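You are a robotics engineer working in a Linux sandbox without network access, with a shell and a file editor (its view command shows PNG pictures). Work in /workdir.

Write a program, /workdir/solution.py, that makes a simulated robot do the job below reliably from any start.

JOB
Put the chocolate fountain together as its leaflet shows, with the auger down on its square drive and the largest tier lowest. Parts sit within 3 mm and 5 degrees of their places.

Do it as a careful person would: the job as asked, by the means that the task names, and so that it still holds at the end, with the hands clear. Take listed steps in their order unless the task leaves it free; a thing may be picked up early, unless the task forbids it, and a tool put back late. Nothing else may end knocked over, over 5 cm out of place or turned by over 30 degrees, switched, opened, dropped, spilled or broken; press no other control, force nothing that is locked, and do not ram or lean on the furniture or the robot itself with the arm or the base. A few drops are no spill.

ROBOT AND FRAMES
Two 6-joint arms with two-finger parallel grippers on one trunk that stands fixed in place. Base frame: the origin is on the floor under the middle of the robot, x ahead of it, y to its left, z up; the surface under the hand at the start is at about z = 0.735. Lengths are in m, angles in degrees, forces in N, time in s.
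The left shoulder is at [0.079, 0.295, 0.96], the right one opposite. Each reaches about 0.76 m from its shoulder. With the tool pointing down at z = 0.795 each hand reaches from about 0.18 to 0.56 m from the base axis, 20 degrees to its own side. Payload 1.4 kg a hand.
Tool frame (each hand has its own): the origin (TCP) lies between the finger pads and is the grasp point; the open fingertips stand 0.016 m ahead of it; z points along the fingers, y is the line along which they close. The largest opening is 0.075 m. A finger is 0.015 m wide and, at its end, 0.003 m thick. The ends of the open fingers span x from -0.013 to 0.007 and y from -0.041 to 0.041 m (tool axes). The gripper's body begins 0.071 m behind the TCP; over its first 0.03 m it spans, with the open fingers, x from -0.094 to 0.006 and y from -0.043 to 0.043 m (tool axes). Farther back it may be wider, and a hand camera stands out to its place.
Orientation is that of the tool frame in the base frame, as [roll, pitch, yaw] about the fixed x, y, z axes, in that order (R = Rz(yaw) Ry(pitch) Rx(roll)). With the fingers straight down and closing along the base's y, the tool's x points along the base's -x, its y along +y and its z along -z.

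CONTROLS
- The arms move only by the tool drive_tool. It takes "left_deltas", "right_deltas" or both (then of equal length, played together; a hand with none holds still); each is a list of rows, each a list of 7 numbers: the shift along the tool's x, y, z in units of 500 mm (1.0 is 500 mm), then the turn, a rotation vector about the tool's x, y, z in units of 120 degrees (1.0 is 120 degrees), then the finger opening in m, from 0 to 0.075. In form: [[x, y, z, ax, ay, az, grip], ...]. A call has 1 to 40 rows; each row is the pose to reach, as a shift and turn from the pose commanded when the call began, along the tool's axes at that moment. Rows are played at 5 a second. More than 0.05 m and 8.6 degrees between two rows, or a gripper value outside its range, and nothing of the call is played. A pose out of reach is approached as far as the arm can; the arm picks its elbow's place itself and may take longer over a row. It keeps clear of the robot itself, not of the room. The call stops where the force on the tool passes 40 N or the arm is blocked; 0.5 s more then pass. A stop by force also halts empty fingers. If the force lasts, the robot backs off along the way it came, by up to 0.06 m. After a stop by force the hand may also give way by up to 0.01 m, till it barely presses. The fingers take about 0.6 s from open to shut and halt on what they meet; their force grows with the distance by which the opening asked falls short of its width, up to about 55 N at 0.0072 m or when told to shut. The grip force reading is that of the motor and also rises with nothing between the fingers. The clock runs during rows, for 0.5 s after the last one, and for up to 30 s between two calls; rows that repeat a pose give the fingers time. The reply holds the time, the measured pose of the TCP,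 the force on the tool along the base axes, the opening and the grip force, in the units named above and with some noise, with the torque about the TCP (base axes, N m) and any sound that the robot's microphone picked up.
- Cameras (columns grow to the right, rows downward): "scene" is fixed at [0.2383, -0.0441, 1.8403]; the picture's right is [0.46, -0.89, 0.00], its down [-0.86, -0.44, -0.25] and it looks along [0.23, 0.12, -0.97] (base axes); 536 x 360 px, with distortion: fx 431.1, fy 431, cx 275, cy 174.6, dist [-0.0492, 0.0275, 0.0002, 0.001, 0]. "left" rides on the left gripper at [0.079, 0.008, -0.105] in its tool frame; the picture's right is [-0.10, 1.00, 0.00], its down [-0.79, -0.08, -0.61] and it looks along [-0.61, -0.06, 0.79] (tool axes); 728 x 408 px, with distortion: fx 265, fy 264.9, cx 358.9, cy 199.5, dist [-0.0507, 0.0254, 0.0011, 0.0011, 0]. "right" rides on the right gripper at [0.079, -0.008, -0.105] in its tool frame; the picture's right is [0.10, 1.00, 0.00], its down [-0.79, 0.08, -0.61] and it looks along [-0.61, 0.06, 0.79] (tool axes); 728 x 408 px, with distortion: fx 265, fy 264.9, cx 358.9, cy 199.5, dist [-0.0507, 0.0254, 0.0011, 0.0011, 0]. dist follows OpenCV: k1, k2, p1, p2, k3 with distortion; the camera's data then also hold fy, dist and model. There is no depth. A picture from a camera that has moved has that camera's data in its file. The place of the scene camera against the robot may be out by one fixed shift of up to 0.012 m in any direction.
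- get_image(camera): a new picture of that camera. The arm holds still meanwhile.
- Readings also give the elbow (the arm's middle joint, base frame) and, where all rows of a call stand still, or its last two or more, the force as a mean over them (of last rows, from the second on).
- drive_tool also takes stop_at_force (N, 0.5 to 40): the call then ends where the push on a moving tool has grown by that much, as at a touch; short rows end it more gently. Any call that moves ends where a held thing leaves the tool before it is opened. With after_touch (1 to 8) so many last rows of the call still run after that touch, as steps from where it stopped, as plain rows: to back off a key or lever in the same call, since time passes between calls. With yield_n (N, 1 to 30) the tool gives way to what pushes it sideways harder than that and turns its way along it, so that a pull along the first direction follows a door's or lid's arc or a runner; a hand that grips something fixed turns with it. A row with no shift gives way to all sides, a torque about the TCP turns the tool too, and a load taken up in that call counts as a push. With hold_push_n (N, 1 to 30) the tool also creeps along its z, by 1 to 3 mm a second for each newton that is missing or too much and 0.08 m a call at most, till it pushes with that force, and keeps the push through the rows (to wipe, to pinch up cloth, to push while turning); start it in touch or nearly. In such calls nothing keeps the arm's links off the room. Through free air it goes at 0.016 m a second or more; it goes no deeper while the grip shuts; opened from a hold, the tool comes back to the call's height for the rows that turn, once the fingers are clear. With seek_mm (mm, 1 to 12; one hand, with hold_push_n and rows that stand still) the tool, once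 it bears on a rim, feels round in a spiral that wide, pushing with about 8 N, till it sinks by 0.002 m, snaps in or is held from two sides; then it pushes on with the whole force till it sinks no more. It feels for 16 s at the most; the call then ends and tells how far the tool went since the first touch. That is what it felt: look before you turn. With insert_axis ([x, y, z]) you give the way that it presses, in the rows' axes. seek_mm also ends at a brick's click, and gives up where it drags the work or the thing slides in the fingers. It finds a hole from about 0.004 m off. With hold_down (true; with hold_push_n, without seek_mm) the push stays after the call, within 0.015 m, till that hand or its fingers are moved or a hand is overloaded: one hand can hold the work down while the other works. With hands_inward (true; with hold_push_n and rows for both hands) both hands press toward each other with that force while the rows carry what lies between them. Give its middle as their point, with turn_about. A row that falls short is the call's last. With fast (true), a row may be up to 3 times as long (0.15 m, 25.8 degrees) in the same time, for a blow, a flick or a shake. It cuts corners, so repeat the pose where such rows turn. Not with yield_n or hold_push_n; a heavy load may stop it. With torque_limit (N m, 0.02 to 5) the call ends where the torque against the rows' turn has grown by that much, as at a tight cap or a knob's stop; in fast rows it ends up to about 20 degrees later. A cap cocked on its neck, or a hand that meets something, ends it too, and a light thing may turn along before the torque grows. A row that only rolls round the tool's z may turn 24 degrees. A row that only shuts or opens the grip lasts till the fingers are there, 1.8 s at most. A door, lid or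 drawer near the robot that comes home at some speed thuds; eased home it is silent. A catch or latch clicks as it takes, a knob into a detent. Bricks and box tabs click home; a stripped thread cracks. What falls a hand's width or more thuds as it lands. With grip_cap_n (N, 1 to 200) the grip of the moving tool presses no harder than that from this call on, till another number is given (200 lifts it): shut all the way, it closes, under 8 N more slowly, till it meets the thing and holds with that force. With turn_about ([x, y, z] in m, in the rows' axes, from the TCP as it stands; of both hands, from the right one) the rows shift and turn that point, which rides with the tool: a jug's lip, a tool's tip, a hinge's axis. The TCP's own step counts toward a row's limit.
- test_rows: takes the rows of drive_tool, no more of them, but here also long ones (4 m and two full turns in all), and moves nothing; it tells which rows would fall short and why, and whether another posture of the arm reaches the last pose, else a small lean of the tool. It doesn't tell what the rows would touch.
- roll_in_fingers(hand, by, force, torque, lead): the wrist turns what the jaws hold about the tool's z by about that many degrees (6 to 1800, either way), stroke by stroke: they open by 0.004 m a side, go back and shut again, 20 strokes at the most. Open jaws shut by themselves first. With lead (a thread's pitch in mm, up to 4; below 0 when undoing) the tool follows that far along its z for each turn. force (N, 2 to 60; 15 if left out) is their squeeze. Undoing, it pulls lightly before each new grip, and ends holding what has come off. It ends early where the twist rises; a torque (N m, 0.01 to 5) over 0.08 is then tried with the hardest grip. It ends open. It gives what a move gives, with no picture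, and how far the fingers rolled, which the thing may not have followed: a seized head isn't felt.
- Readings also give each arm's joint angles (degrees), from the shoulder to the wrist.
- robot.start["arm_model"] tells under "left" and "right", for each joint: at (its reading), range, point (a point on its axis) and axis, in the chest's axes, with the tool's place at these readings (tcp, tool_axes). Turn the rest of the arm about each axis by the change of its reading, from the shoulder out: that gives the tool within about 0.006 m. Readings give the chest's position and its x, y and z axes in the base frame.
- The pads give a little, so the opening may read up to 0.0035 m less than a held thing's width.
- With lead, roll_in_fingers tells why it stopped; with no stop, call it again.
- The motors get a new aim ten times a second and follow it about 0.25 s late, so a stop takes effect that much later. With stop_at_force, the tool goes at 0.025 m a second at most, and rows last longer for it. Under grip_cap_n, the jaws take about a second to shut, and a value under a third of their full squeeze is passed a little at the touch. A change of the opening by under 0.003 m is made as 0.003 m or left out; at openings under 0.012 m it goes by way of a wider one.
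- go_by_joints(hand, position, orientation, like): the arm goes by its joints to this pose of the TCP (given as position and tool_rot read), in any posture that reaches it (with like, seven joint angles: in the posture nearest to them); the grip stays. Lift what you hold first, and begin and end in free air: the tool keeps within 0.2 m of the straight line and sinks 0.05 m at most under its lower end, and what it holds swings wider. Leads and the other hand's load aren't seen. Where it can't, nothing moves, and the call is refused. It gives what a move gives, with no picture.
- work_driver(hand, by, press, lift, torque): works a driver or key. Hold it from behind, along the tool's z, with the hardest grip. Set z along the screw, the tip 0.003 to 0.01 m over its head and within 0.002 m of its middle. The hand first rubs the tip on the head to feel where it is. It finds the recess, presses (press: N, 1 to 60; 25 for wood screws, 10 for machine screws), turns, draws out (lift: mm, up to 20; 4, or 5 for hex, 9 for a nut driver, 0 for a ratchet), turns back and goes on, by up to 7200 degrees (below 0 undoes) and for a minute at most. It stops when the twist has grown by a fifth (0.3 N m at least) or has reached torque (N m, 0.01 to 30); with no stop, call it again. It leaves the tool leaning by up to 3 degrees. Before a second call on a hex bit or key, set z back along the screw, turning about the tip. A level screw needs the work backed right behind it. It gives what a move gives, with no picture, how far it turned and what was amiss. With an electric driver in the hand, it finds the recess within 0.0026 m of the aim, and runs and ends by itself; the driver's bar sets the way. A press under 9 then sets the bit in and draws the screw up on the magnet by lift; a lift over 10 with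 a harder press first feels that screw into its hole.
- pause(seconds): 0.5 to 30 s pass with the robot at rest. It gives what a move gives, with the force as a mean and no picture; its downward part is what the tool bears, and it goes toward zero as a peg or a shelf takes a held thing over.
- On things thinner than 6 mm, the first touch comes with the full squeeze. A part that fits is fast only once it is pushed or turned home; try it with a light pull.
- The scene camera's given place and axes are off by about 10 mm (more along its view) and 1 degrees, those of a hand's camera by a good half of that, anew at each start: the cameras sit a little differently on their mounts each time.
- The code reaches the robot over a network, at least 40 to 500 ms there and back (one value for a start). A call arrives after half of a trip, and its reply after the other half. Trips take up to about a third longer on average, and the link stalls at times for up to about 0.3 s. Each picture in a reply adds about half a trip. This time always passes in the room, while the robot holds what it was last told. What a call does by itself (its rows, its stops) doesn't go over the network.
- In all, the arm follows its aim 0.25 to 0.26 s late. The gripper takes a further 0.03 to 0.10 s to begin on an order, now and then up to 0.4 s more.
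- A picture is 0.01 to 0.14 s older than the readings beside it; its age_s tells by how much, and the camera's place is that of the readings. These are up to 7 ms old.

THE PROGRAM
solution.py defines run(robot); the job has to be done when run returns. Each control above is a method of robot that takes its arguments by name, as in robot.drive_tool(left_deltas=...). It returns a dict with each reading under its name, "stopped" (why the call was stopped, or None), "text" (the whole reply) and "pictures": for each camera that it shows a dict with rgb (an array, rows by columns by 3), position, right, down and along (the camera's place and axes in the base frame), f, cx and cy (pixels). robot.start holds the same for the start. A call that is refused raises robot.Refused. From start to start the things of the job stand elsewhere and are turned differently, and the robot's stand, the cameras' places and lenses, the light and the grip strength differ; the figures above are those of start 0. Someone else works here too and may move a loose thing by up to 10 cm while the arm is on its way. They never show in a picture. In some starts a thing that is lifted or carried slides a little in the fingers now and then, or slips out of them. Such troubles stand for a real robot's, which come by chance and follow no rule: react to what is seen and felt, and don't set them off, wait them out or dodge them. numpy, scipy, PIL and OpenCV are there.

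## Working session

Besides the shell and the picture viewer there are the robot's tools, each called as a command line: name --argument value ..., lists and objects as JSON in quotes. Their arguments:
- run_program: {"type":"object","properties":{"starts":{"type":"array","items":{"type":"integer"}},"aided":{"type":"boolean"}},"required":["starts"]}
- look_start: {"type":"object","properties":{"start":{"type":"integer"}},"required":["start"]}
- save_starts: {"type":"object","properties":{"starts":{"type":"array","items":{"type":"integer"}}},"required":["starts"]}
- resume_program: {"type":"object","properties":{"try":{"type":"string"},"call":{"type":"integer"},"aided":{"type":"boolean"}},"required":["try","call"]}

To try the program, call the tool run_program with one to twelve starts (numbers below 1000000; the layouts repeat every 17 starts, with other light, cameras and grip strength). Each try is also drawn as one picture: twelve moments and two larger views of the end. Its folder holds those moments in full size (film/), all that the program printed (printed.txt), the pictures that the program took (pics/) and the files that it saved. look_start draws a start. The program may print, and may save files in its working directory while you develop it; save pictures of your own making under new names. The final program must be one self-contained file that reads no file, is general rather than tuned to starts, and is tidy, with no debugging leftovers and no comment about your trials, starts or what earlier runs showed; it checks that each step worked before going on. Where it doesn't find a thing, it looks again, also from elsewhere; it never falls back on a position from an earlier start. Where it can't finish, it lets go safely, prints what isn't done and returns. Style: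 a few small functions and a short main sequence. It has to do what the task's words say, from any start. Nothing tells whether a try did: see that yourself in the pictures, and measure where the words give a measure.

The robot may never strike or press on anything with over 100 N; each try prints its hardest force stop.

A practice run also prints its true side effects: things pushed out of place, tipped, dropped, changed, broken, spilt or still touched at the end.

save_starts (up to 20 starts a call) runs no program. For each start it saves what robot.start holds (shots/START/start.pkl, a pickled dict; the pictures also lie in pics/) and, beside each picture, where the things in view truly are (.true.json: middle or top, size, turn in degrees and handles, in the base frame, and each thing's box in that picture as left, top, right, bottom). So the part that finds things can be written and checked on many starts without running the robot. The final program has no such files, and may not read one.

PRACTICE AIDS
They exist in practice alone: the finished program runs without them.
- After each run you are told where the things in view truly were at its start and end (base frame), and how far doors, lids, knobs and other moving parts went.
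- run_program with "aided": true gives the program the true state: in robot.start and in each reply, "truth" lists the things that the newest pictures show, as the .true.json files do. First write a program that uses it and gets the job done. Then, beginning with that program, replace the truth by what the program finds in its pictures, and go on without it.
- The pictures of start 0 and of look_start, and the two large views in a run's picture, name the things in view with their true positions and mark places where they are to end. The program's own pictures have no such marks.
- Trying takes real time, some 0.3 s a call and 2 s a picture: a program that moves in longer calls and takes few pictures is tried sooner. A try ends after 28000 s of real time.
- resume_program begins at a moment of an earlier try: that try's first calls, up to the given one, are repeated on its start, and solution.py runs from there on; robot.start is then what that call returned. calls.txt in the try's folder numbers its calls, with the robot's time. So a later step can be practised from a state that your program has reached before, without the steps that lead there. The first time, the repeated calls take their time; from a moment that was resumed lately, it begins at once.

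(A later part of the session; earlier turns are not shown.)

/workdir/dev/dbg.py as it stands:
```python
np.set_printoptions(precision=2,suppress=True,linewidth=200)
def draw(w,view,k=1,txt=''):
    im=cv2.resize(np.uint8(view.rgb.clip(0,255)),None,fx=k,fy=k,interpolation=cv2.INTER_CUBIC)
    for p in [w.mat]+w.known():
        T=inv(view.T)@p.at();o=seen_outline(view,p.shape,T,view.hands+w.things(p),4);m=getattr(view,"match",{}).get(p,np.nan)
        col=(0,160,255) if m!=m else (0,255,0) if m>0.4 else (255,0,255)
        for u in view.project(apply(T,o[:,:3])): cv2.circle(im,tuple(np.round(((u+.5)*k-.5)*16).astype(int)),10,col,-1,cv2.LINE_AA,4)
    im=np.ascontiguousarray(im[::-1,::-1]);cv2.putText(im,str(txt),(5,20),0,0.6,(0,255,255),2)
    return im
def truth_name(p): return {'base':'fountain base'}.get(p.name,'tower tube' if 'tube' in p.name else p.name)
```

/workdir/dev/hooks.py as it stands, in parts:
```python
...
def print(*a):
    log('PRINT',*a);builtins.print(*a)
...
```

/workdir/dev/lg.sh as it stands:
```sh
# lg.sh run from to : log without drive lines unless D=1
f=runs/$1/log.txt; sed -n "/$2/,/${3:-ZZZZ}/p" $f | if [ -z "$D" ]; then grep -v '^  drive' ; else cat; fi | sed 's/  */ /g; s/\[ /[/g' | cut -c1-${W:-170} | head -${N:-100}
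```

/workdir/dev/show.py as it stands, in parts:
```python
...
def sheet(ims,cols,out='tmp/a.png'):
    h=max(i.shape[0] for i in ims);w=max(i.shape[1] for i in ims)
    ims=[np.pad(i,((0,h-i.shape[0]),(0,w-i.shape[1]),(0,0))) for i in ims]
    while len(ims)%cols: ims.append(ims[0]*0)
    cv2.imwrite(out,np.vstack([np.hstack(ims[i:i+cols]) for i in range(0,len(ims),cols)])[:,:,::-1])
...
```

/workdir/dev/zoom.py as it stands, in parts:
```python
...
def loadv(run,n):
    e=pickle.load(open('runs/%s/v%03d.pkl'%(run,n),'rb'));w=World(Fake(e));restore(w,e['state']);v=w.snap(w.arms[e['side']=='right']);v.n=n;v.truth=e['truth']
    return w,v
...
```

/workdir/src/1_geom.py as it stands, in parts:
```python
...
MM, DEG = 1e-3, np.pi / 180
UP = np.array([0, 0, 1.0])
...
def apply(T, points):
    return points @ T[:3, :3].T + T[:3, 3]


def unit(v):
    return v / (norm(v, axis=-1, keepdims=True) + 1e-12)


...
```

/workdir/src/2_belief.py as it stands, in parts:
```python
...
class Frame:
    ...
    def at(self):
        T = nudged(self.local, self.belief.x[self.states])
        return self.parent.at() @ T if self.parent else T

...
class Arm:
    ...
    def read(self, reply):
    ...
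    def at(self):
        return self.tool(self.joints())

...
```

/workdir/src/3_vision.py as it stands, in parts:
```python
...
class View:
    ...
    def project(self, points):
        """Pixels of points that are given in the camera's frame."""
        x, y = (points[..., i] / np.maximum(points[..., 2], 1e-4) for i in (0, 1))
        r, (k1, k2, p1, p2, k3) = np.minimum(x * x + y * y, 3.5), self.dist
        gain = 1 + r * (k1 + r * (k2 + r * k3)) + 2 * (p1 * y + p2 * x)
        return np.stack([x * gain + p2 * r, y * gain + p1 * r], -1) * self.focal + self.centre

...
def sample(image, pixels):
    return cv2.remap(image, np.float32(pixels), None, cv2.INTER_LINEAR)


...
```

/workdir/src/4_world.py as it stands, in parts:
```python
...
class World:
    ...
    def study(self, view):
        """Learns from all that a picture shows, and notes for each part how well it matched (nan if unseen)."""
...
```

```bash
cd /workdir && D=1 N=120 W=190 bash dev/lg.sh 012_start26 'PICK auger' 'PICK middle'
```

```text
PICK auger c58 rt178
PLAN auger c58 rt180
 = plan ('right', 'tilts', [48, 47], 'q', [array([45., 20., 108., 6., 93., 4.]), array([28., -4., 119., 21., 72., -16.])], 'cost 1.1', '')
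 drive l t129/187 [300 439 1060] e [-0.1 -1.2 0.5] L [0. 0. 0.] F [1 0 2] g75.0/0 
 drive r t134/190 [397 37 976] e [-1.5 -1. 0.8] L [0. 0. 0.] F [0 0 0] g37.1/0 
 look 22 r c61 auge:64 mat:99 d [0.3 0.7 1.2]
 drive r t137/194 [398 37 930] e [-0.6 -0.7 2.8] L [0. 0. 0.] F [0 0 0] g37.1/0 
 look 23 r c63 auge:61 mat:93 d [-0.3 1.3 0.6]
 drive r t140/197 [399 36 917] e [0.5 -1.5 1.6] L [0. 0. 0.] F [-1 0 -1] g37.1/0 
 drive r t142/199 [399 37 916] e [0.7 -0.7 1.1] L [-0.2 0.6 -0.4] F [-1 0 0] g37.1/0 
 drive r t143/201 [399 38 917] e L [-0.2 0.6 -0.4] F [0 0 0] g9.0/56 
 look 24 r c67 auge:63 mat:96 d [0.1 -0.2 -0.1] auger@[28.8 123.8 -63. ] t[-0.5 -0.5] y-12 dh[0.7 0.7 -0. 0.5 -0.4]
 drive r t146/208 [399 38 971] e [-0.3 -0.2 -5.9] L [-0.2 0.6 -0.4] F [1 0 -1] g9.0/56 T[411 39 888]/0/-90 
 look 25 r c69 auge:56 mat:99 d [0.3 0.2 0.5] auger@[27.7 122.7 -8.3] t[-0.1 -0.1] y-12 dh[0.1 -0. 0.1 0. -0.1]
PLACE right c69 rt209
PLAN auger c69 rt209
 = plan ('right', 'tilts', [47, 47], 'q', [array([45., 16., 99., 18., 93., 4.]), array([28., -3., 118., 22., 73., -16.])], 'cost 0.5', '')
 drive r t149/214 [374 -87 1013] e [-0.4 -1.5 -1.1] L [0. 0. 0.] F [1 0 0] g9.0/56 auger@[-1.5 -3.4 32.9] t[0.8 0.7] y-0 T[381 -86 928]/2/-78 
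 drive l t153/219 [266 20 1003] e [0.3 -0.9 1. ] L [0. 0. 0.] F [0 0 0] g75.0/0 T[381 -85 928]/2/-78 
 look 26 r c72 auge:57 mat:98 d [-0.1 -0.3 -0.4] auger@[-2.3 -3.3 32.5] t[0.8 0.7] y-0 dh[0.1 0.1 0.1 0.1 -0.1]
 look 27 l c73 basi:88 auge:62 medi:88 mat:91 d [-0.3 -0.1 0.1] auger@[-1.9 -3.2 32.6] t[0.8 0.8] y0 dh[0. -0. -0.1 -0.1 0.1]
DESCEND right c73 rt222
 drive r t157/225 [372 -86 1011] e [-1. -0.4 -1.9] L [0. 0. 0.] F [0 1 0] g9.0/56 auger@[-1.9 -1.4 30.6] t[0.6 0.4] y0 T[382 -85 926]/1/-79 
 drive r t159/228 [374 -86 1012] e [0.8 -0.2 -0. ] L [0.7 0.6 0. ] F [-1 0 -2] g9.0/56 auger@[0.5 -0.9 32.5] t[0.4 0.3] y-0 T[383 -84 928]/1/-79 
 drive r t162/231 [374 -85 1008] e [0.3 0.1 0.1] L [0.6 0.9 -0. ] F [-1 -1 -1] g9.0/56 auger@[-0.3 -0.5 27.6] t[0.5 0.3] y-0 T[382 -84 923]/1/-79 
 drive r t164/235 [375 -85 1002] e [1. 0.1 0. ] L [0.7 1.1 -0. ] F [1 0 1] g9.0/56 auger@[1.3 -0.3 22.6] t[0.2 0.2] y-0 T[383 -83 918]/1/-79 
 drive r t166/238 [373 -85 998] e [-0.7 0.4 -1. ] L [0.1 1.2 -0. ] F [0 0 0] g9.0/56 auger@[-1.5 -0.6 17.7] t[0.5 0.4] y-0 T[382 -84 913]/1/-79 
 drive r t168/243 [374 -84 997] e [0.5 1. 1.3] L [0.7 1.5 -0. ] F [0 0 0] g9.0/56 auger@[1.2 0.9 16.9] t[0. 0.1] y-0 T[384 -82 913]/1/-79 
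 drive r t171/250 [375 -84 996] e [1. 1.3 4.3] L [0.2 1.1 -0. ] F [-1 0 2] g9.0/56 auger@[2.3 1.5 16.5] t[-0.2 -0. ] y-0 T[385 -82 913]/0/-79 
 drive r t173/259 [373 -84 997] e [-0.3 1.7 6.7] L [-0.7 0.5 -0. ] F [-2 -2 4] g9.0/56 auger@[2.4 2.9 17. ] t[-0.6 -0.4] y0 T[384 -82 913]/0/-79 
 drive r t175/267 [374 -85 997] e [0. 0.5 9. ] L [-1.7 -0.7 -0. ] F [0 -1 0] g9.0/56 auger@[3.4 2.5 17.4] t[-0.9 -0.6] y0 T[384 -82 913]/0/-79 
 look 28 r c83 basi:53 auge:66 midd:87 mat:98 d [-0. -0. -0.1] auger@[3.2 2.9 18. ] t[-1.6 -2. ] y1 dh[0.1 0.3 0.7 1.1 -1.1]
 look 29 l c84 basi:88 auge:68 medi:88 mat:91 d [-0.2 -0.1 -0. ] auger@[3.5 1.7 17.2] t[-0.8 -0.5] y0 dh[-0.2 -1.4 -0.7 -1.3 1.1]
DESCEND right c84 rt273
 drive r t179/280 [371 -87 1000] e [-2.7 -2. -1.3] L [-1.7 -0.7 -0. ] F [0 1 -1] g9.0/56 auger@[-3.2 -2.4 19.9] t[0.5 0.2] y-0 T[379 -85 916]/1/-79 
 drive r t182/283 [374 -85 1001] e [0.3 -0.2 0.2] L [-0.4 0.3 0. ] F [0 1 0] g9.0/56 auger@[0.3 -0.5 21.4] t[0.3 0.2] y-0 T[383 -84 917]/1/-79 
 drive r t184/286 [373 -84 998] e [-0.6 0.5 1.6] L [-0.5 0.5 -0. ] F [0 0 0] g9.0/56 auger@[-0.4 -0. 17.8] t[0.2 0.2] y-0 T[382 -83 913]/1/-79 
 drive r t186/293 [374 -86 995] e [0.2 -1.4 4.2] L [-0.4 0.5 -0. ] F [0 -1 6] g9.0/56 auger@[0.7 -1.8 15.4] t[0.1 0.2] y-0 T[382 -85 911]/1/-79 
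 drive r t188/299 [373 -86 995] e [-0.8 -1. 6.5] L [-0.6 1.2 -0. ] F [-1 -1 2] g9.0/56 auger@[0.4 -0.6 15.4] t[-0.1 -0.1] y-0 T[382 -85 911]/1/-79 
 drive r t191/306 [373 -85 994] e [-0.5 0.1 10.6] L [-0.8 1.4 -0. ] F [-1 0 4] g9.0/56 auger@[1.9 1.6 14.6] t[-0.5 -0.5] y-0 T[382 -84 911]/1/-80 
 look 30 r c91 basi:59 auge:53 midd:86 mat:97 d [0.8 -0.3 0.5] auger@[1.2 1.6 14.9] t[-0.1 -0.7] y0 dh[-1.7 0.4 -0.3 0.2 0.5]
 look 31 l c92 basi:89 auge:68 medi:88 mat:91 d [-0.1 0. 0. ] auger@[-0.7 -1.3 15.8] t[0.8 0.5] y-0 dh[-2.4 -2.4 1. -1. 1.1]
DESCEND right c92 rt310
 drive r t194/317 [372 -84 997] e [-0.5 1.2 -2.3] L [-0.8 1.4 -0. ] F [1 0 0] g9.0/56 auger@[-0.9 0.3 17.5] t[0.4 0.3] y-0 T[382 -84 912]/1/-80 
 drive r t197/322 [374 -83 997] e [0.6 2.1 3. ] L [-0.4 1.3 -0. ] F [0 0 1] g9.0/56 auger@[2. 2.9 17.8] t[-0.2 -0.2] y-0 T[384 -81 913]/0/-80 
 drive r t199/328 [374 -84 997] e [0.8 1.1 5.2] L [-1.2 0.1 -0. ] F [0 0 1] g9.0/56 auger@[3.3 2.3 18.1] t[-0.6 -0.3] y0 T[383 -81 913]/0/-79 
 drive r t201/334 [373 -85 997] e [0.4 0.8 7.3] L [-2.5 -0.8 -0. ] F [1 0 3] g9.0/56 auger@[3.5 2.5 18.3] t[-0.7 -0.5] y-0 T[383 -81 913]/1/-80 
 look 32 r c97 auge:52 midd:87 mat:97 d [-0.7 0.3 -0.4] auger@[2.1 2.1 17.6] t[-0.7 -0.3] y1 dh[-0.4 -0.5 -0.2 -0.2 0. ]
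 look 33 l c98 basi:88 auge:66 medi:88 mat:90 d [-0.1 -0. 0. ] auger@[2.3 2.3 17.5] t[-0.6 -0.2] y1 dh[0.1 0.1 -0.1 -0. 0. ]
DESCEND right c98 rt338
 drive r t205/344 [371 -87 998] e [-2. -1.1 -3. ] L [-2.5 -0.8 -0. ] F [0 0 -1] g9.0/56 auger@[-2.1 -2. 18.5] t[0.4 0.2] y-1 T[381 -86 914]/1/-82 
 drive r t207/348 [371 -87 999] e [-2.3 -1.2 -1.8] L [-1.6 -0.1 0. ] F [0 0 0] g9.0/56 auger@[-2.2 -2.4 19.7] t[0.3 0.3] y-1 T[381 -86 915]/1/-82 
 drive r t210/351 [373 -87 1000] e [-0.8 -0.6 -1. ] L [-0.6 0.7 0. ] F [0 1 -2] g9.0/56 auger@[-1. -2. 20.4] t[0.5 0.4] y-1 T[381 -85 916]/1/-82 
 drive r t212/354 [372 -86 1000] e [-1.2 -0. -0.9] L [-0.1 1.3 0. ] F [0 0 0] g9.0/56 auger@[-1.4 -1.2 20.6] t[0.4 0.3] y-1 T[382 -85 916]/1/-81 
 drive r t214/357 [374 -86 998] e [0.2 0.3 -0.7] L [1.2 1.9 -0. ] F [-1 0 -1] g9.0/56 auger@[0. -0.6 18.3] t[0.5 0.2] y-1 T[383 -84 914]/1/-81 
 drive r t216/362 [375 -85 997] e [1.9 1.2 3.4] L [1.3 2. -0. ] F [1 0 2] g9.0/57 auger@[3.2 0.8 17.4] t[-0. 0.] y-1 T[385 -83 913]/1/-81 
 drive r t219/368 [375 -85 997] e [1.4 0.9 5.4] L [0.1 1.5 -0. ] F [-1 -1 2] g9.0/56 auger@[3.7 1.1 17.4] t[-0.4 -0.2] y-1 T[385 -83 913]/0/-81 
 drive r t221/375 [373 -85 996] e [0.1 1. 7.1] L [-1.2 0.9 -0. ] F [0 0 3] g9.0/56 auger@[3. 1.8 17.1] t[-0.6 -0.4] y-1 T[385 -83 913]/0/-82 
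 drive r t223/383 [373 -86 997] e [-0.2 0.1 9.2] L [-2.3 0. -0. ] F [-1 0 4] g9.0/56 auger@[3.8 1.7 17.4] t[-1. -0.7] y-1 T[384 -83 913]/1/-82 
 look 34 r c108 auge:50 midd:89 mat:95 d [0.3 -0.2 0.1] auger@[3.6 1.2 17.3] t[-0.8 -0.6] y-2 dh[-0.7 -0.2 -0.1 -0. 0.2]
 look 35 l c109 basi:89 auge:66 medi:90 mat:90 d [-0.1 -0. -0. ] auger@[3.6 0.9 17.4] t[-0.7 -0.4] y-2 dh[-0.2 -0.3 -0. -0.1 0.1]
DESCEND right c109 rt388
 drive r t227/394 [370 -87 1000] e [-3.4 -0.6 -0.8] L [-2.3 0. -0. ] F [0 0 1] g9.0/56 auger@[-4. -1. 20.6] t[0.4 0.1] y2 T[378 -84 916]/1/-78 
 drive r t230/397 [370 -86 999] e [-2.6 -0.1 -1.4] L [-0.8 0.3 0. ] F [0 1 -2] g9.0/56 auger@[-3.2 -1. 20. ] t[0.4 0.2] y2 T[379 -84 915]/1/-78 
 drive r t232/400 [373 -87 1000] e [-0.2 -0.5 -1.2] L [0.3 0.6 0. ] F [-2 0 -1] g9.0/56 auger@[-1.1 -1.9 20.2] t[0.5 0.4] y2 T[381 -84 916]/1/-78 
 drive r t234/403 [372 -86 999] e [-0.7 0.7 -1.4] L [0.6 1.2 0. ] F [-1 0 0] g9.0/57 auger@[-1.3 -0.6 19.9] t[0.4 0.4] y2 T[381 -84 916]/1/-77 
 drive r t236/406 [375 -86 997] e [1.5 0.7 1.1] L [1.5 1.4 -0. ] F [-1 -1 -1] g9.0/55 auger@[1.8 0.1 17.6] t[0.1 0.1] y2 T[384 -83 913]/1/-78 
 drive r t239/410 [375 -84 997] e [1.8 1.8 3. ] L [0.6 1.2 -0. ] F [1 0 1] g9.0/56 auger@[3. 1.7 17.6] t[-0.2 -0. ] y2 T[385 -82 913]/1/-77 
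 drive r t241/416 [374 -86 996] e [1.2 0.6 4.4] L [-0.7 0.4 -0. ] F [0 1 2] g9.0/56 auger@[3.2 1.1 17. ] t[-0.5 -0.3] y2 T[385 -83 913]/0/-78 
 drive r t243/422 [374 -86 997] e [0.9 0.4 7. ] L [-2.1 -0.2 -0. ] F [0 -1 2] g9.0/56 auger@[3.9 1.2 17.7] t[-0.8 -0.3] y2 T[384 -83 913]/1/-77 
 drive r t246/428 [373 -87 997] e [0.1 -0.5 8.5] L [-3.8 -0.8 -0. ] F [-1 -1 4] g9.0/56 auger@[4. 1. 17.2] t[-1.1 -0.6] y2 T[384 -83 913]/1/-77 
 drive r t248/434 [372 -86 997] e [-1.2 0.4 10.8] L [-5. -1.3 -0. ] F [-2 -2 3] g9.0/56 auger@[3.8 2.5 17.7] t[-1.5 -0.8] y2 T[383 -83 913]/1/-77 
 look 36 r c120 auge:66 midd:91 mat:96 d [0.1 -0.3 -0.2] auger@[4.2 2.6 18.2] t[-2.6 -2.4] y3 dh[0.6 0.3 0.7 1.3 -1.5]
 look 37 l c121 basi:89 auge:64 medi:91 mat:90 d [-0.2 -0.1 0. ] auger@[3.9 0.8 17.2] t[-1.6 -0.7] y4 dh[-1. -1.9 -0.8 -1.4 1.4]
DESCEND right c121 rt439
 drive r t252/445 [369 -88 999] e [-6.3 -2.2 -1.5] L [-5. -1.3 -0. ] F [-1 -1 -2] g9.0/56 auger@[-5.1 -3.3 19.7] t[0.3 0.2] y6 T[377 -84 916]/1/-76 
 drive r t254/448 [371 -87 1000] e [-3.9 -1.4 -1. ] L [-2.4 -0.3 0. ] F [-1 0 0] g9.0/56 auger@[-2.8 -2.6 20.2] t[0.4 0.2] y6 T[379 -84 916]/1/-75 
 drive r t256/451 [373 -85 1001] e [-2.6 -0.1 -0.2] L [-0.7 0.5 0. ] F [2 1 0] g9.0/56 auger@[-1.1 -1.2 21. ] t[0.3 0.2] y6 T[381 -83 916]/1/-75 
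 drive r t258/454 [375 -85 1001] e [-0.7 0.4 0. ] L [0.3 0.7 0. ] F [1 0 0] g9.0/56 auger@[0.9 -0.7 21.2] t[0.2 0.2] y6 T[383 -83 917]/1/-75 
 drive r t261/458 [377 -85 997] e [1.5 0.6 0.9] L [0.5 0.8 -0. ] F [0 1 0] g9.0/56 auger@[3.8 -0.3 17.1] t[-0. 0.1] y6 T[385 -82 913]/1/-75 
 drive r t263/464 [375 -85 996] e [0.1 0.5 2.3] L [-0.4 0.7 -0. ] F [0 -1 1] g9.0/56 auger@[3.2 0.2 16.5] t[-0.3 -0.1] y6 T[385 -82 913]/1/-75 
 drive r t265/469 [375 -84 997] e [0. 1. 4.8] L [-1.1 0.3 -0. ] F [0 0 2] g9.0/56 auger@[3.6 0.9 16.9] t[-0.4 -0.1] y6 T[385 -82 913]/1/-75 
 drive r t268/475 [375 -86 996] e [-0.1 -0.3 6.4] L [-2. -0.3 -0. ] F [-1 0 2] g9.0/56 auger@[4.1 -0.1 16.5] t[-0.6 -0.2] y6 T[385 -83 913]/0/-75 
 drive r t270/481 [374 -85 996] e [-0.9 0.2 8.3] L [-3. -0.5 -0. ] F [0 0 4] g9.0/56 auger@[3.5 0.9 16.5] t[-0.7 -0.4] y6 T[385 -83 913]/0/-76 
 drive r t272/488 [374 -86 996] e [-1.4 -0.2 10.4] L [-3.9 -1.1 -0. ] F [0 0 3] g9.0/56 auger@[3.8 1.4 16.7] t[-1. -0.7] y6 T[384 -83 913]/0/-76 
 drive r t275/496 [373 -86 996] e [-2.2 -0.4 12.1] L [-4.8 -1.9 -0. ] F [0 -1 5] g9.0/56 auger@[4.3 2.5 16.5] t[-1.4 -1.2] y6 T[384 -83 913]/1/-76 
 look 38 r c133 auge:59 mat:97 d [0.5 -0.1 0.4] auger@[4.1 3.3 16.6] t[-1.3 -1.6] y5 dh[-0.8 1. -0.3 0.4 0.1]
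 look 39 l c134 basi:88 auge:69 medi:91 mat:90 d [-0.1 -0.1 -0. ] auger@[4.1 0.2 17. ] t[-0.9 -0.1] y4 dh[-1. -3. 0.5 -1.3 0.8]
DESCEND right c134 rt500
 drive r t278/507 [370 -91 999] e [-4.7 -3.3 -1. ] L [-4.8 -1.9 -0. ] F [-1 1 -1] g9.0/56 auger@[-4.4 -4.6 20. ] t[-0. 0.3] y23 T[376 -86 915]/1/-57 
 drive r t280/510 [371 -89 1000] e [-3.6 -1.4 -0.3] L [-3.3 -0.3 0. ] F [-1 0 -1] g9.0/56 auger@[-4.4 -2.4 20.7] t[0.4 0.2] y23 T[377 -85 916]/1/-57 
 drive r t283/513 [373 -88 1001] e [-1.6 -1.1 0.4] L [-1.7 0.5 0. ] F [0 0 0] g9.0/56 auger@[-1.7 -1.5 21.4] t[0.2 0. ] y23 T[379 -84 917]/1/-57 
 drive r t285/516 [372 -87 1000] e [-2.1 0. -0.2] L [-1.2 0.9 0. ] F [0 -1 0] g9.0/56 auger@[-2.2 -1.2 20.8] t[0.2 0.3] y23 T[379 -84 916]/1/-57 
 drive r t288/519 [374 -88 998] e [-0.1 -0.3 -0.2] L [0.1 1.4 -0. ] F [-1 0 0] g9.0/55 auger@[-0.6 -1.2 18.3] t[0.3 0.2] y23 T[381 -83 913]/1/-57 
 drive r t290/524 [376 -86 996] e [1.6 1.8 3.5] L [0.1 1.6 -0. ] F [0 0 1] g9.0/56 auger@[3.2 1.6 17. ] t[-0.4 -0.1] y23 T[384 -82 913]/0/-57 
 drive r t292/530 [375 -86 997] e [1. 1. 5.9] L [-1.4 0.8 -0. ] F [0 -1 3] g9.0/56 auger@[3.8 1.4 17.5] t[-0.9 -0.3] y23 T[383 -82 913]/1/-57 
 drive r t294/537 [375 -86 997] e [0.3 0.8 7.8] L [-3.1 0. -0. ] F [-1 0 4] g9.0/56 auger@[4.1 1.7 17.5] t[-1.2 -0.4] y23 T[383 -82 913]/1/-57 
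 drive r t297/542 [373 -87 997] e [-1.3 0.5 9.8] L [-4.9 -0.9 -0. ] F [0 0 3] g9.0/56 auger@[3.5 2. 17.5] t[-1.5 -0.7] y23 T[383 -82 913]/1/-57 
 drive r t299/548 [373 -87 996] e [-1.2 -0.2 11.1] L [-5. -1.9 -0. ] F [0 0 3] g9.0/56 auger@[3.6 1.6 16.9] t[-1.5 -0.7] y23 T[382 -82 913]/1/-57 
 drive r t301/554 [373 -88 996] e [-1.9 -0.2 13.5] L [-5. -2.8 -0. ] F [-1 0 4] g9.0/56 auger@[3.4 3. 17.3] t[-1.7 -1.3] y23 T[382 -83 913]/1/-57 
 look 40 r c146 auge:55 uppe:80 mat:84 d [0.5 -0.2 0.3] auger@[2.5 2.5 18. ] t[-1.4 -1.2] y24 dh[-1.3 0.4 0.4 0. 0.3]
 look 41 l c147 basi:88 auge:66 medi:91 mat:91 d [-0.1 -0. 0. ] auger@[2.3 2.5 17.8] t[-1.4 -1.1] y23 dh[-0.1 -0. -0.1 -0.1 0.1]
DESCEND right c147 rt558
 drive r t305/563 [366 -88 999] e [-4.9 -3.2 -2. ] L [-5. -2.8 -0. ] F [1 0 0] g9.0/56 auger@[-5.4 -4.4 19.8] t[0.2 0.1] y-18 T[377 -88 915]/1/-98 
 drive r t307/566 [368 -88 1000] e [-3.5 -2.4 -1.1] L [-3.1 -1.5 0. ] F [-1 -1 0] g9.0/56 auger@[-3.9 -4.2 20.8] t[0.2 0.3] y-18 T[378 -87 916]/1/-99 
 drive r t310/569 [368 -87 1000] e [-3.2 -1.7 -0.8] L [-1.8 -0.2 0. ] F [0 0 -1] g9.0/56 auger@[-4.2 -3.2 21. ] t[0.4 0.2] y-18 T[377 -86 916]/1/-98 
 drive r t312/571 [370 -86 1000] e [-1.2 -0.9 -1.3] L [-0.3 0.6 0. ] F [-1 0 0] g9.0/56 auger@[-1.8 -3. 20.6] t[0.3 0.4] y-18 T[380 -86 916]/1/-99 
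 drive r t314/574 [371 -85 998] e [-0.5 0.4 -1. ] L [0.6 2.1 -0. ] F [0 0 0] g9.0/56 auger@[-1.7 -1.3 18.8] t[0.5 0.2] y-18 T[381 -85 914]/1/-99 
 drive r t316/577 [373 -82 997] e [1.5 2.6 3.1] L [1. 2.2 -0. ] F [0 0 0] g9.0/56 auger@[2.4 2.4 18.4] t[-0.2 -0.3] y-18 T[384 -82 913]/0/-99 
 drive r t319/582 [372 -84 997] e [0.9 1. 4.4] L [-0.2 0.8 -0. ] F [0 0 3] g9.0/56 auger@[3.1 1.6 17.7] t[-0.7 -0.5] y-18 T[383 -82 913]/0/-98 
 drive r t321/588 [371 -84 996] e [-0.1 1.3 6.1] L [-1.7 -0.3 -0. ] F [0 0 2] g9.0/56 auger@[2.2 2.2 17.4] t[-0.7 -0.7] y-18 T[383 -82 913]/0/-98 
 drive r t323/593 [371 -85 996] e [-0.5 0.4 8.2] L [-2.8 -1.6 -0. ] F [1 0 3] g9.0/56 auger@[3. 2.2 17.6] t[-1.1 -0.9] y-18 T[383 -82 913]/1/-98 
 drive r t326/598 [370 -84 997] e [-1. 0.6 10.6] L [-4.3 -3. -0. ] F [0 0 3] g9.0/56 auger@[3. 2.8 18.1] t[-1.3 -1.1] y-18 T[383 -83 913]/1/-99 
 drive r t328/603 [371 -86 997] e [-0.3 -1.3 12.4] L [-5. -4.5 -0. ] F [-1 0 3] g9.0/55 auger@[4.3 1.4 17.9] t[-1.5 -1.3] y-18 T[383 -83 913]/1/-98 
 drive r t330/609 [370 -86 996] e [-1.5 -1.3 14.1] L [-5. -5. -0.] F [0 0 3] g9.0/56 auger@[4.4 2.3 17.7] t[-1.9 -1.5] y-18 T[383 -83 913]/1/-98 
 look 42 r c160 auge:56 mat:99 d [-0.4 0.4 -0.1] auger@[2.9 2.5 17.6] t[-1.6 -1.5] y-17 dh[-0.8 -0.6 0.1 -0.2 0.2]
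 look 43 l c161 basi:88 auge:66 medi:90 mat:90 d [-0.2 -0.1 -0. ] auger@[2.6 2.2 17.7] t[-1.4 -1.3] y-17 dh[-0.3 -0.3 -0. -0.2 0.1]
DESCEND right c161 rt613
 drive r t334/618 [368 -93 999] e [-6.2 -5.6 -1.2] L [-5. -5. -0.] F [-2 1 -2] g9.0/56 auger@[-5.4 -7.3 20.4] t[0.4 0.1] y4 T[377 -90 916]/1/-78 
 drive r t336/621 [371 -92 1001] e [-3.1 -5.1 0.6] L [-2.4 -2.6 0. ] F [-1 -1 -2] g9.0/56 auger@[-1.9 -6.8 22.3] t[0.3 0.1] y4 T[380 -90 917]/1/-77 
```

View /workdir/runs/012_start26/film.png

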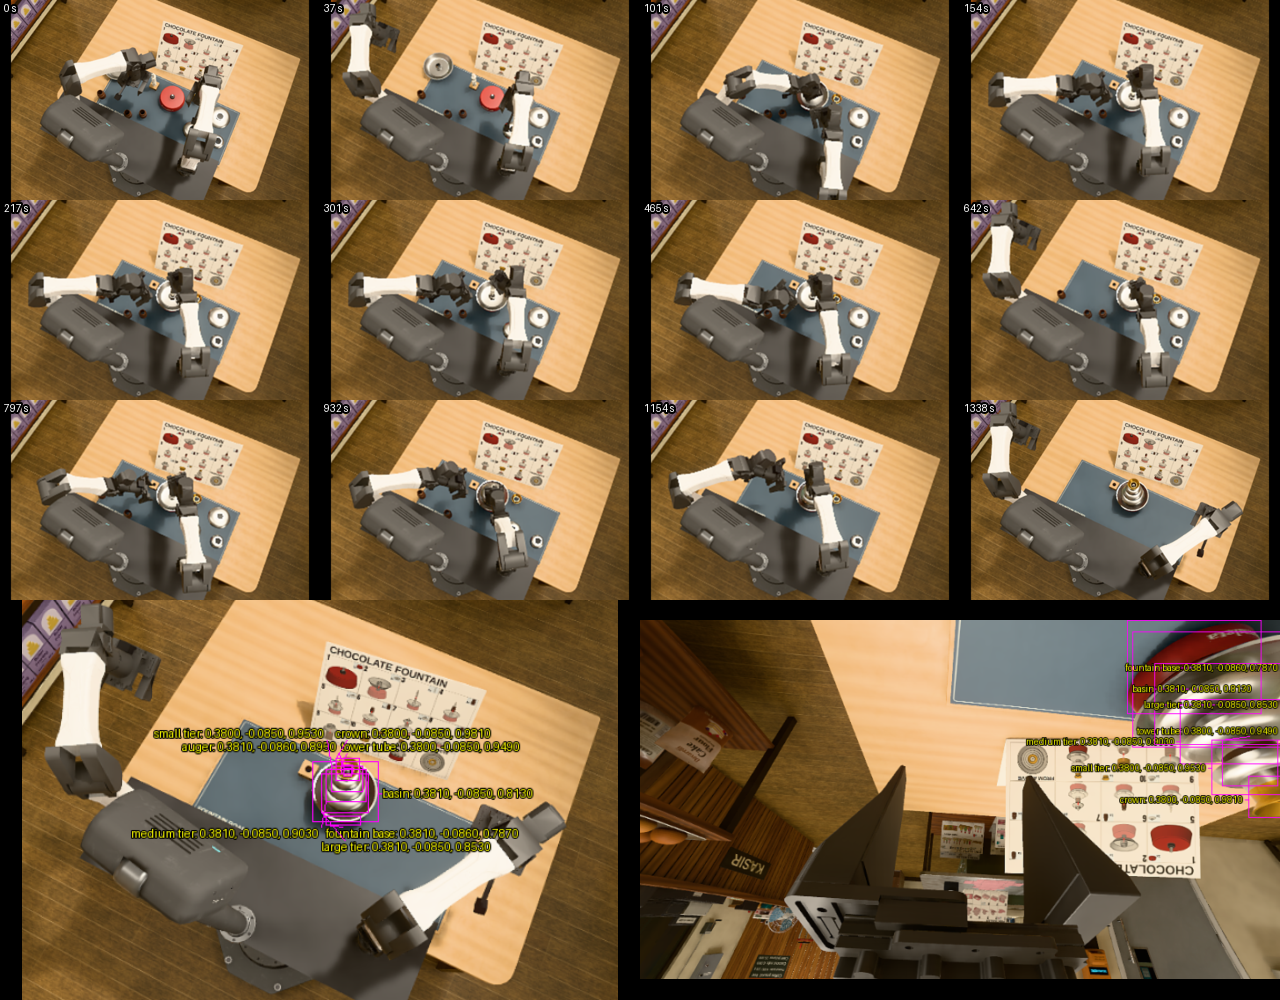

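```bash
cd /workdir && export OMP_NUM_THREADS=1 OPENBLAS_NUM_THREADS=1 && cat > tmp/dr.py <<'E'
import os;os.environ['SRC']='tmp/src012'
__name__='x';exec(open('dev/zoom.py').read())
out=[]
for run,n,tr in (('012_start26',21,0),('012_start23',56,10),('012_start33',21,2),('012_start20',21,0)):
    w,v=loadv(run,n);w.study(v)
    for dx,dy in ((0,0),(2,0),(0,-2),(-2,2)):
        x,y=np.mgrid[-10:10.1:0.25,-10:10.1:0.25]
        grid=np.dstack([x+dx,y+dy,0*x+80])*MM
        patch=sample(v.rgb,v.project(apply(inv(v.T)@w.base.at(),grid))).mean(2)
        res=[]
        for R in (7.5,9):
            gx,gy=np.gradient(cv2.GaussianBlur(patch,(0,0),1.5));g=(gx+1j*gy)[np.hypot(x,y)<R]
            s=(g**4/(abs(g)**2+1e-9)).sum()/(abs(g)**2).sum()
            B=inv(w.mat.at())@w.base.at()
            res.append('%.1f q%.2f'%((np.angle(s)/4+np.arctan2(B[1,0],B[0,0]))/DEG,abs(s)))
        print(run,tr,dx,dy,res,'dist %.3f'%norm(v.T[:3,3]-apply(w.base.at(),UP*.08)),'steep %.2f'%unit(v.T[:3,3]-apply(w.base.at(),UP*.08))[2])
        if dx==dy==0: out.append(cv2.cvtColor(cv2.resize(np.uint8(patch.clip(0,255)),(320,320)),cv2.COLOR_GRAY2RGB))
sheet(out,4)
E
python3 tmp/dr.py
```

```text
012_start26 0 0 0 ['0.6 q0.62', '0.5 q0.59'] dist 0.200 steep 1.00
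012_start26 0 2 0 ['1.7 q0.62', '0.5 q0.57'] dist 0.200 steep 1.00
012_start26 0 0 -2 ['0.7 q0.61', '0.5 q0.59'] dist 0.200 steep 1.00
012_start26 0 -2 2 ['0.2 q0.70', '0.1 q0.62'] dist 0.200 steep 1.00
012_start23 10 0 0 ['10.2 q0.67', '10.2 q0.65'] dist 0.207 steep 0.99
012_start23 10 2 0 ['10.4 q0.70', '10.2 q0.65'] dist 0.207 steep 0.99
012_start23 10 0 -2 ['10.1 q0.66', '10.3 q0.64'] dist 0.207 steep 0.99
012_start23 10 -2 2 ['10.4 q0.68', '10.4 q0.64'] dist 0.207 steep 0.99
012_start33 2 0 0 ['2.6 q0.67', '2.4 q0.63'] dist 0.204 steep 0.99
012_start33 2 2 0 ['2.9 q0.68', '3.0 q0.64'] dist 0.204 steep 0.99
012_start33 2 0 -2 ['2.7 q0.67', '2.2 q0.60'] dist 0.204 steep 0.99
012_start33 2 -2 2 ['2.3 q0.71', '2.5 q0.65'] dist 0.204 steep 0.99
012_start20 0 0 0 ['0.6 q0.68', '0.6 q0.65'] dist 0.206 steep 0.99
012_start20 0 2 0 ['0.7 q0.71', '0.6 q0.67'] dist 0.206 steep 0.99
012_start20 0 0 -2 ['0.5 q0.67', '0.7 q0.65'] dist 0.206 steep 0.99
012_start20 0 -2 2 ['0.6 q0.70', '0.8 q0.66'] dist 0.206 steep 0.99
```

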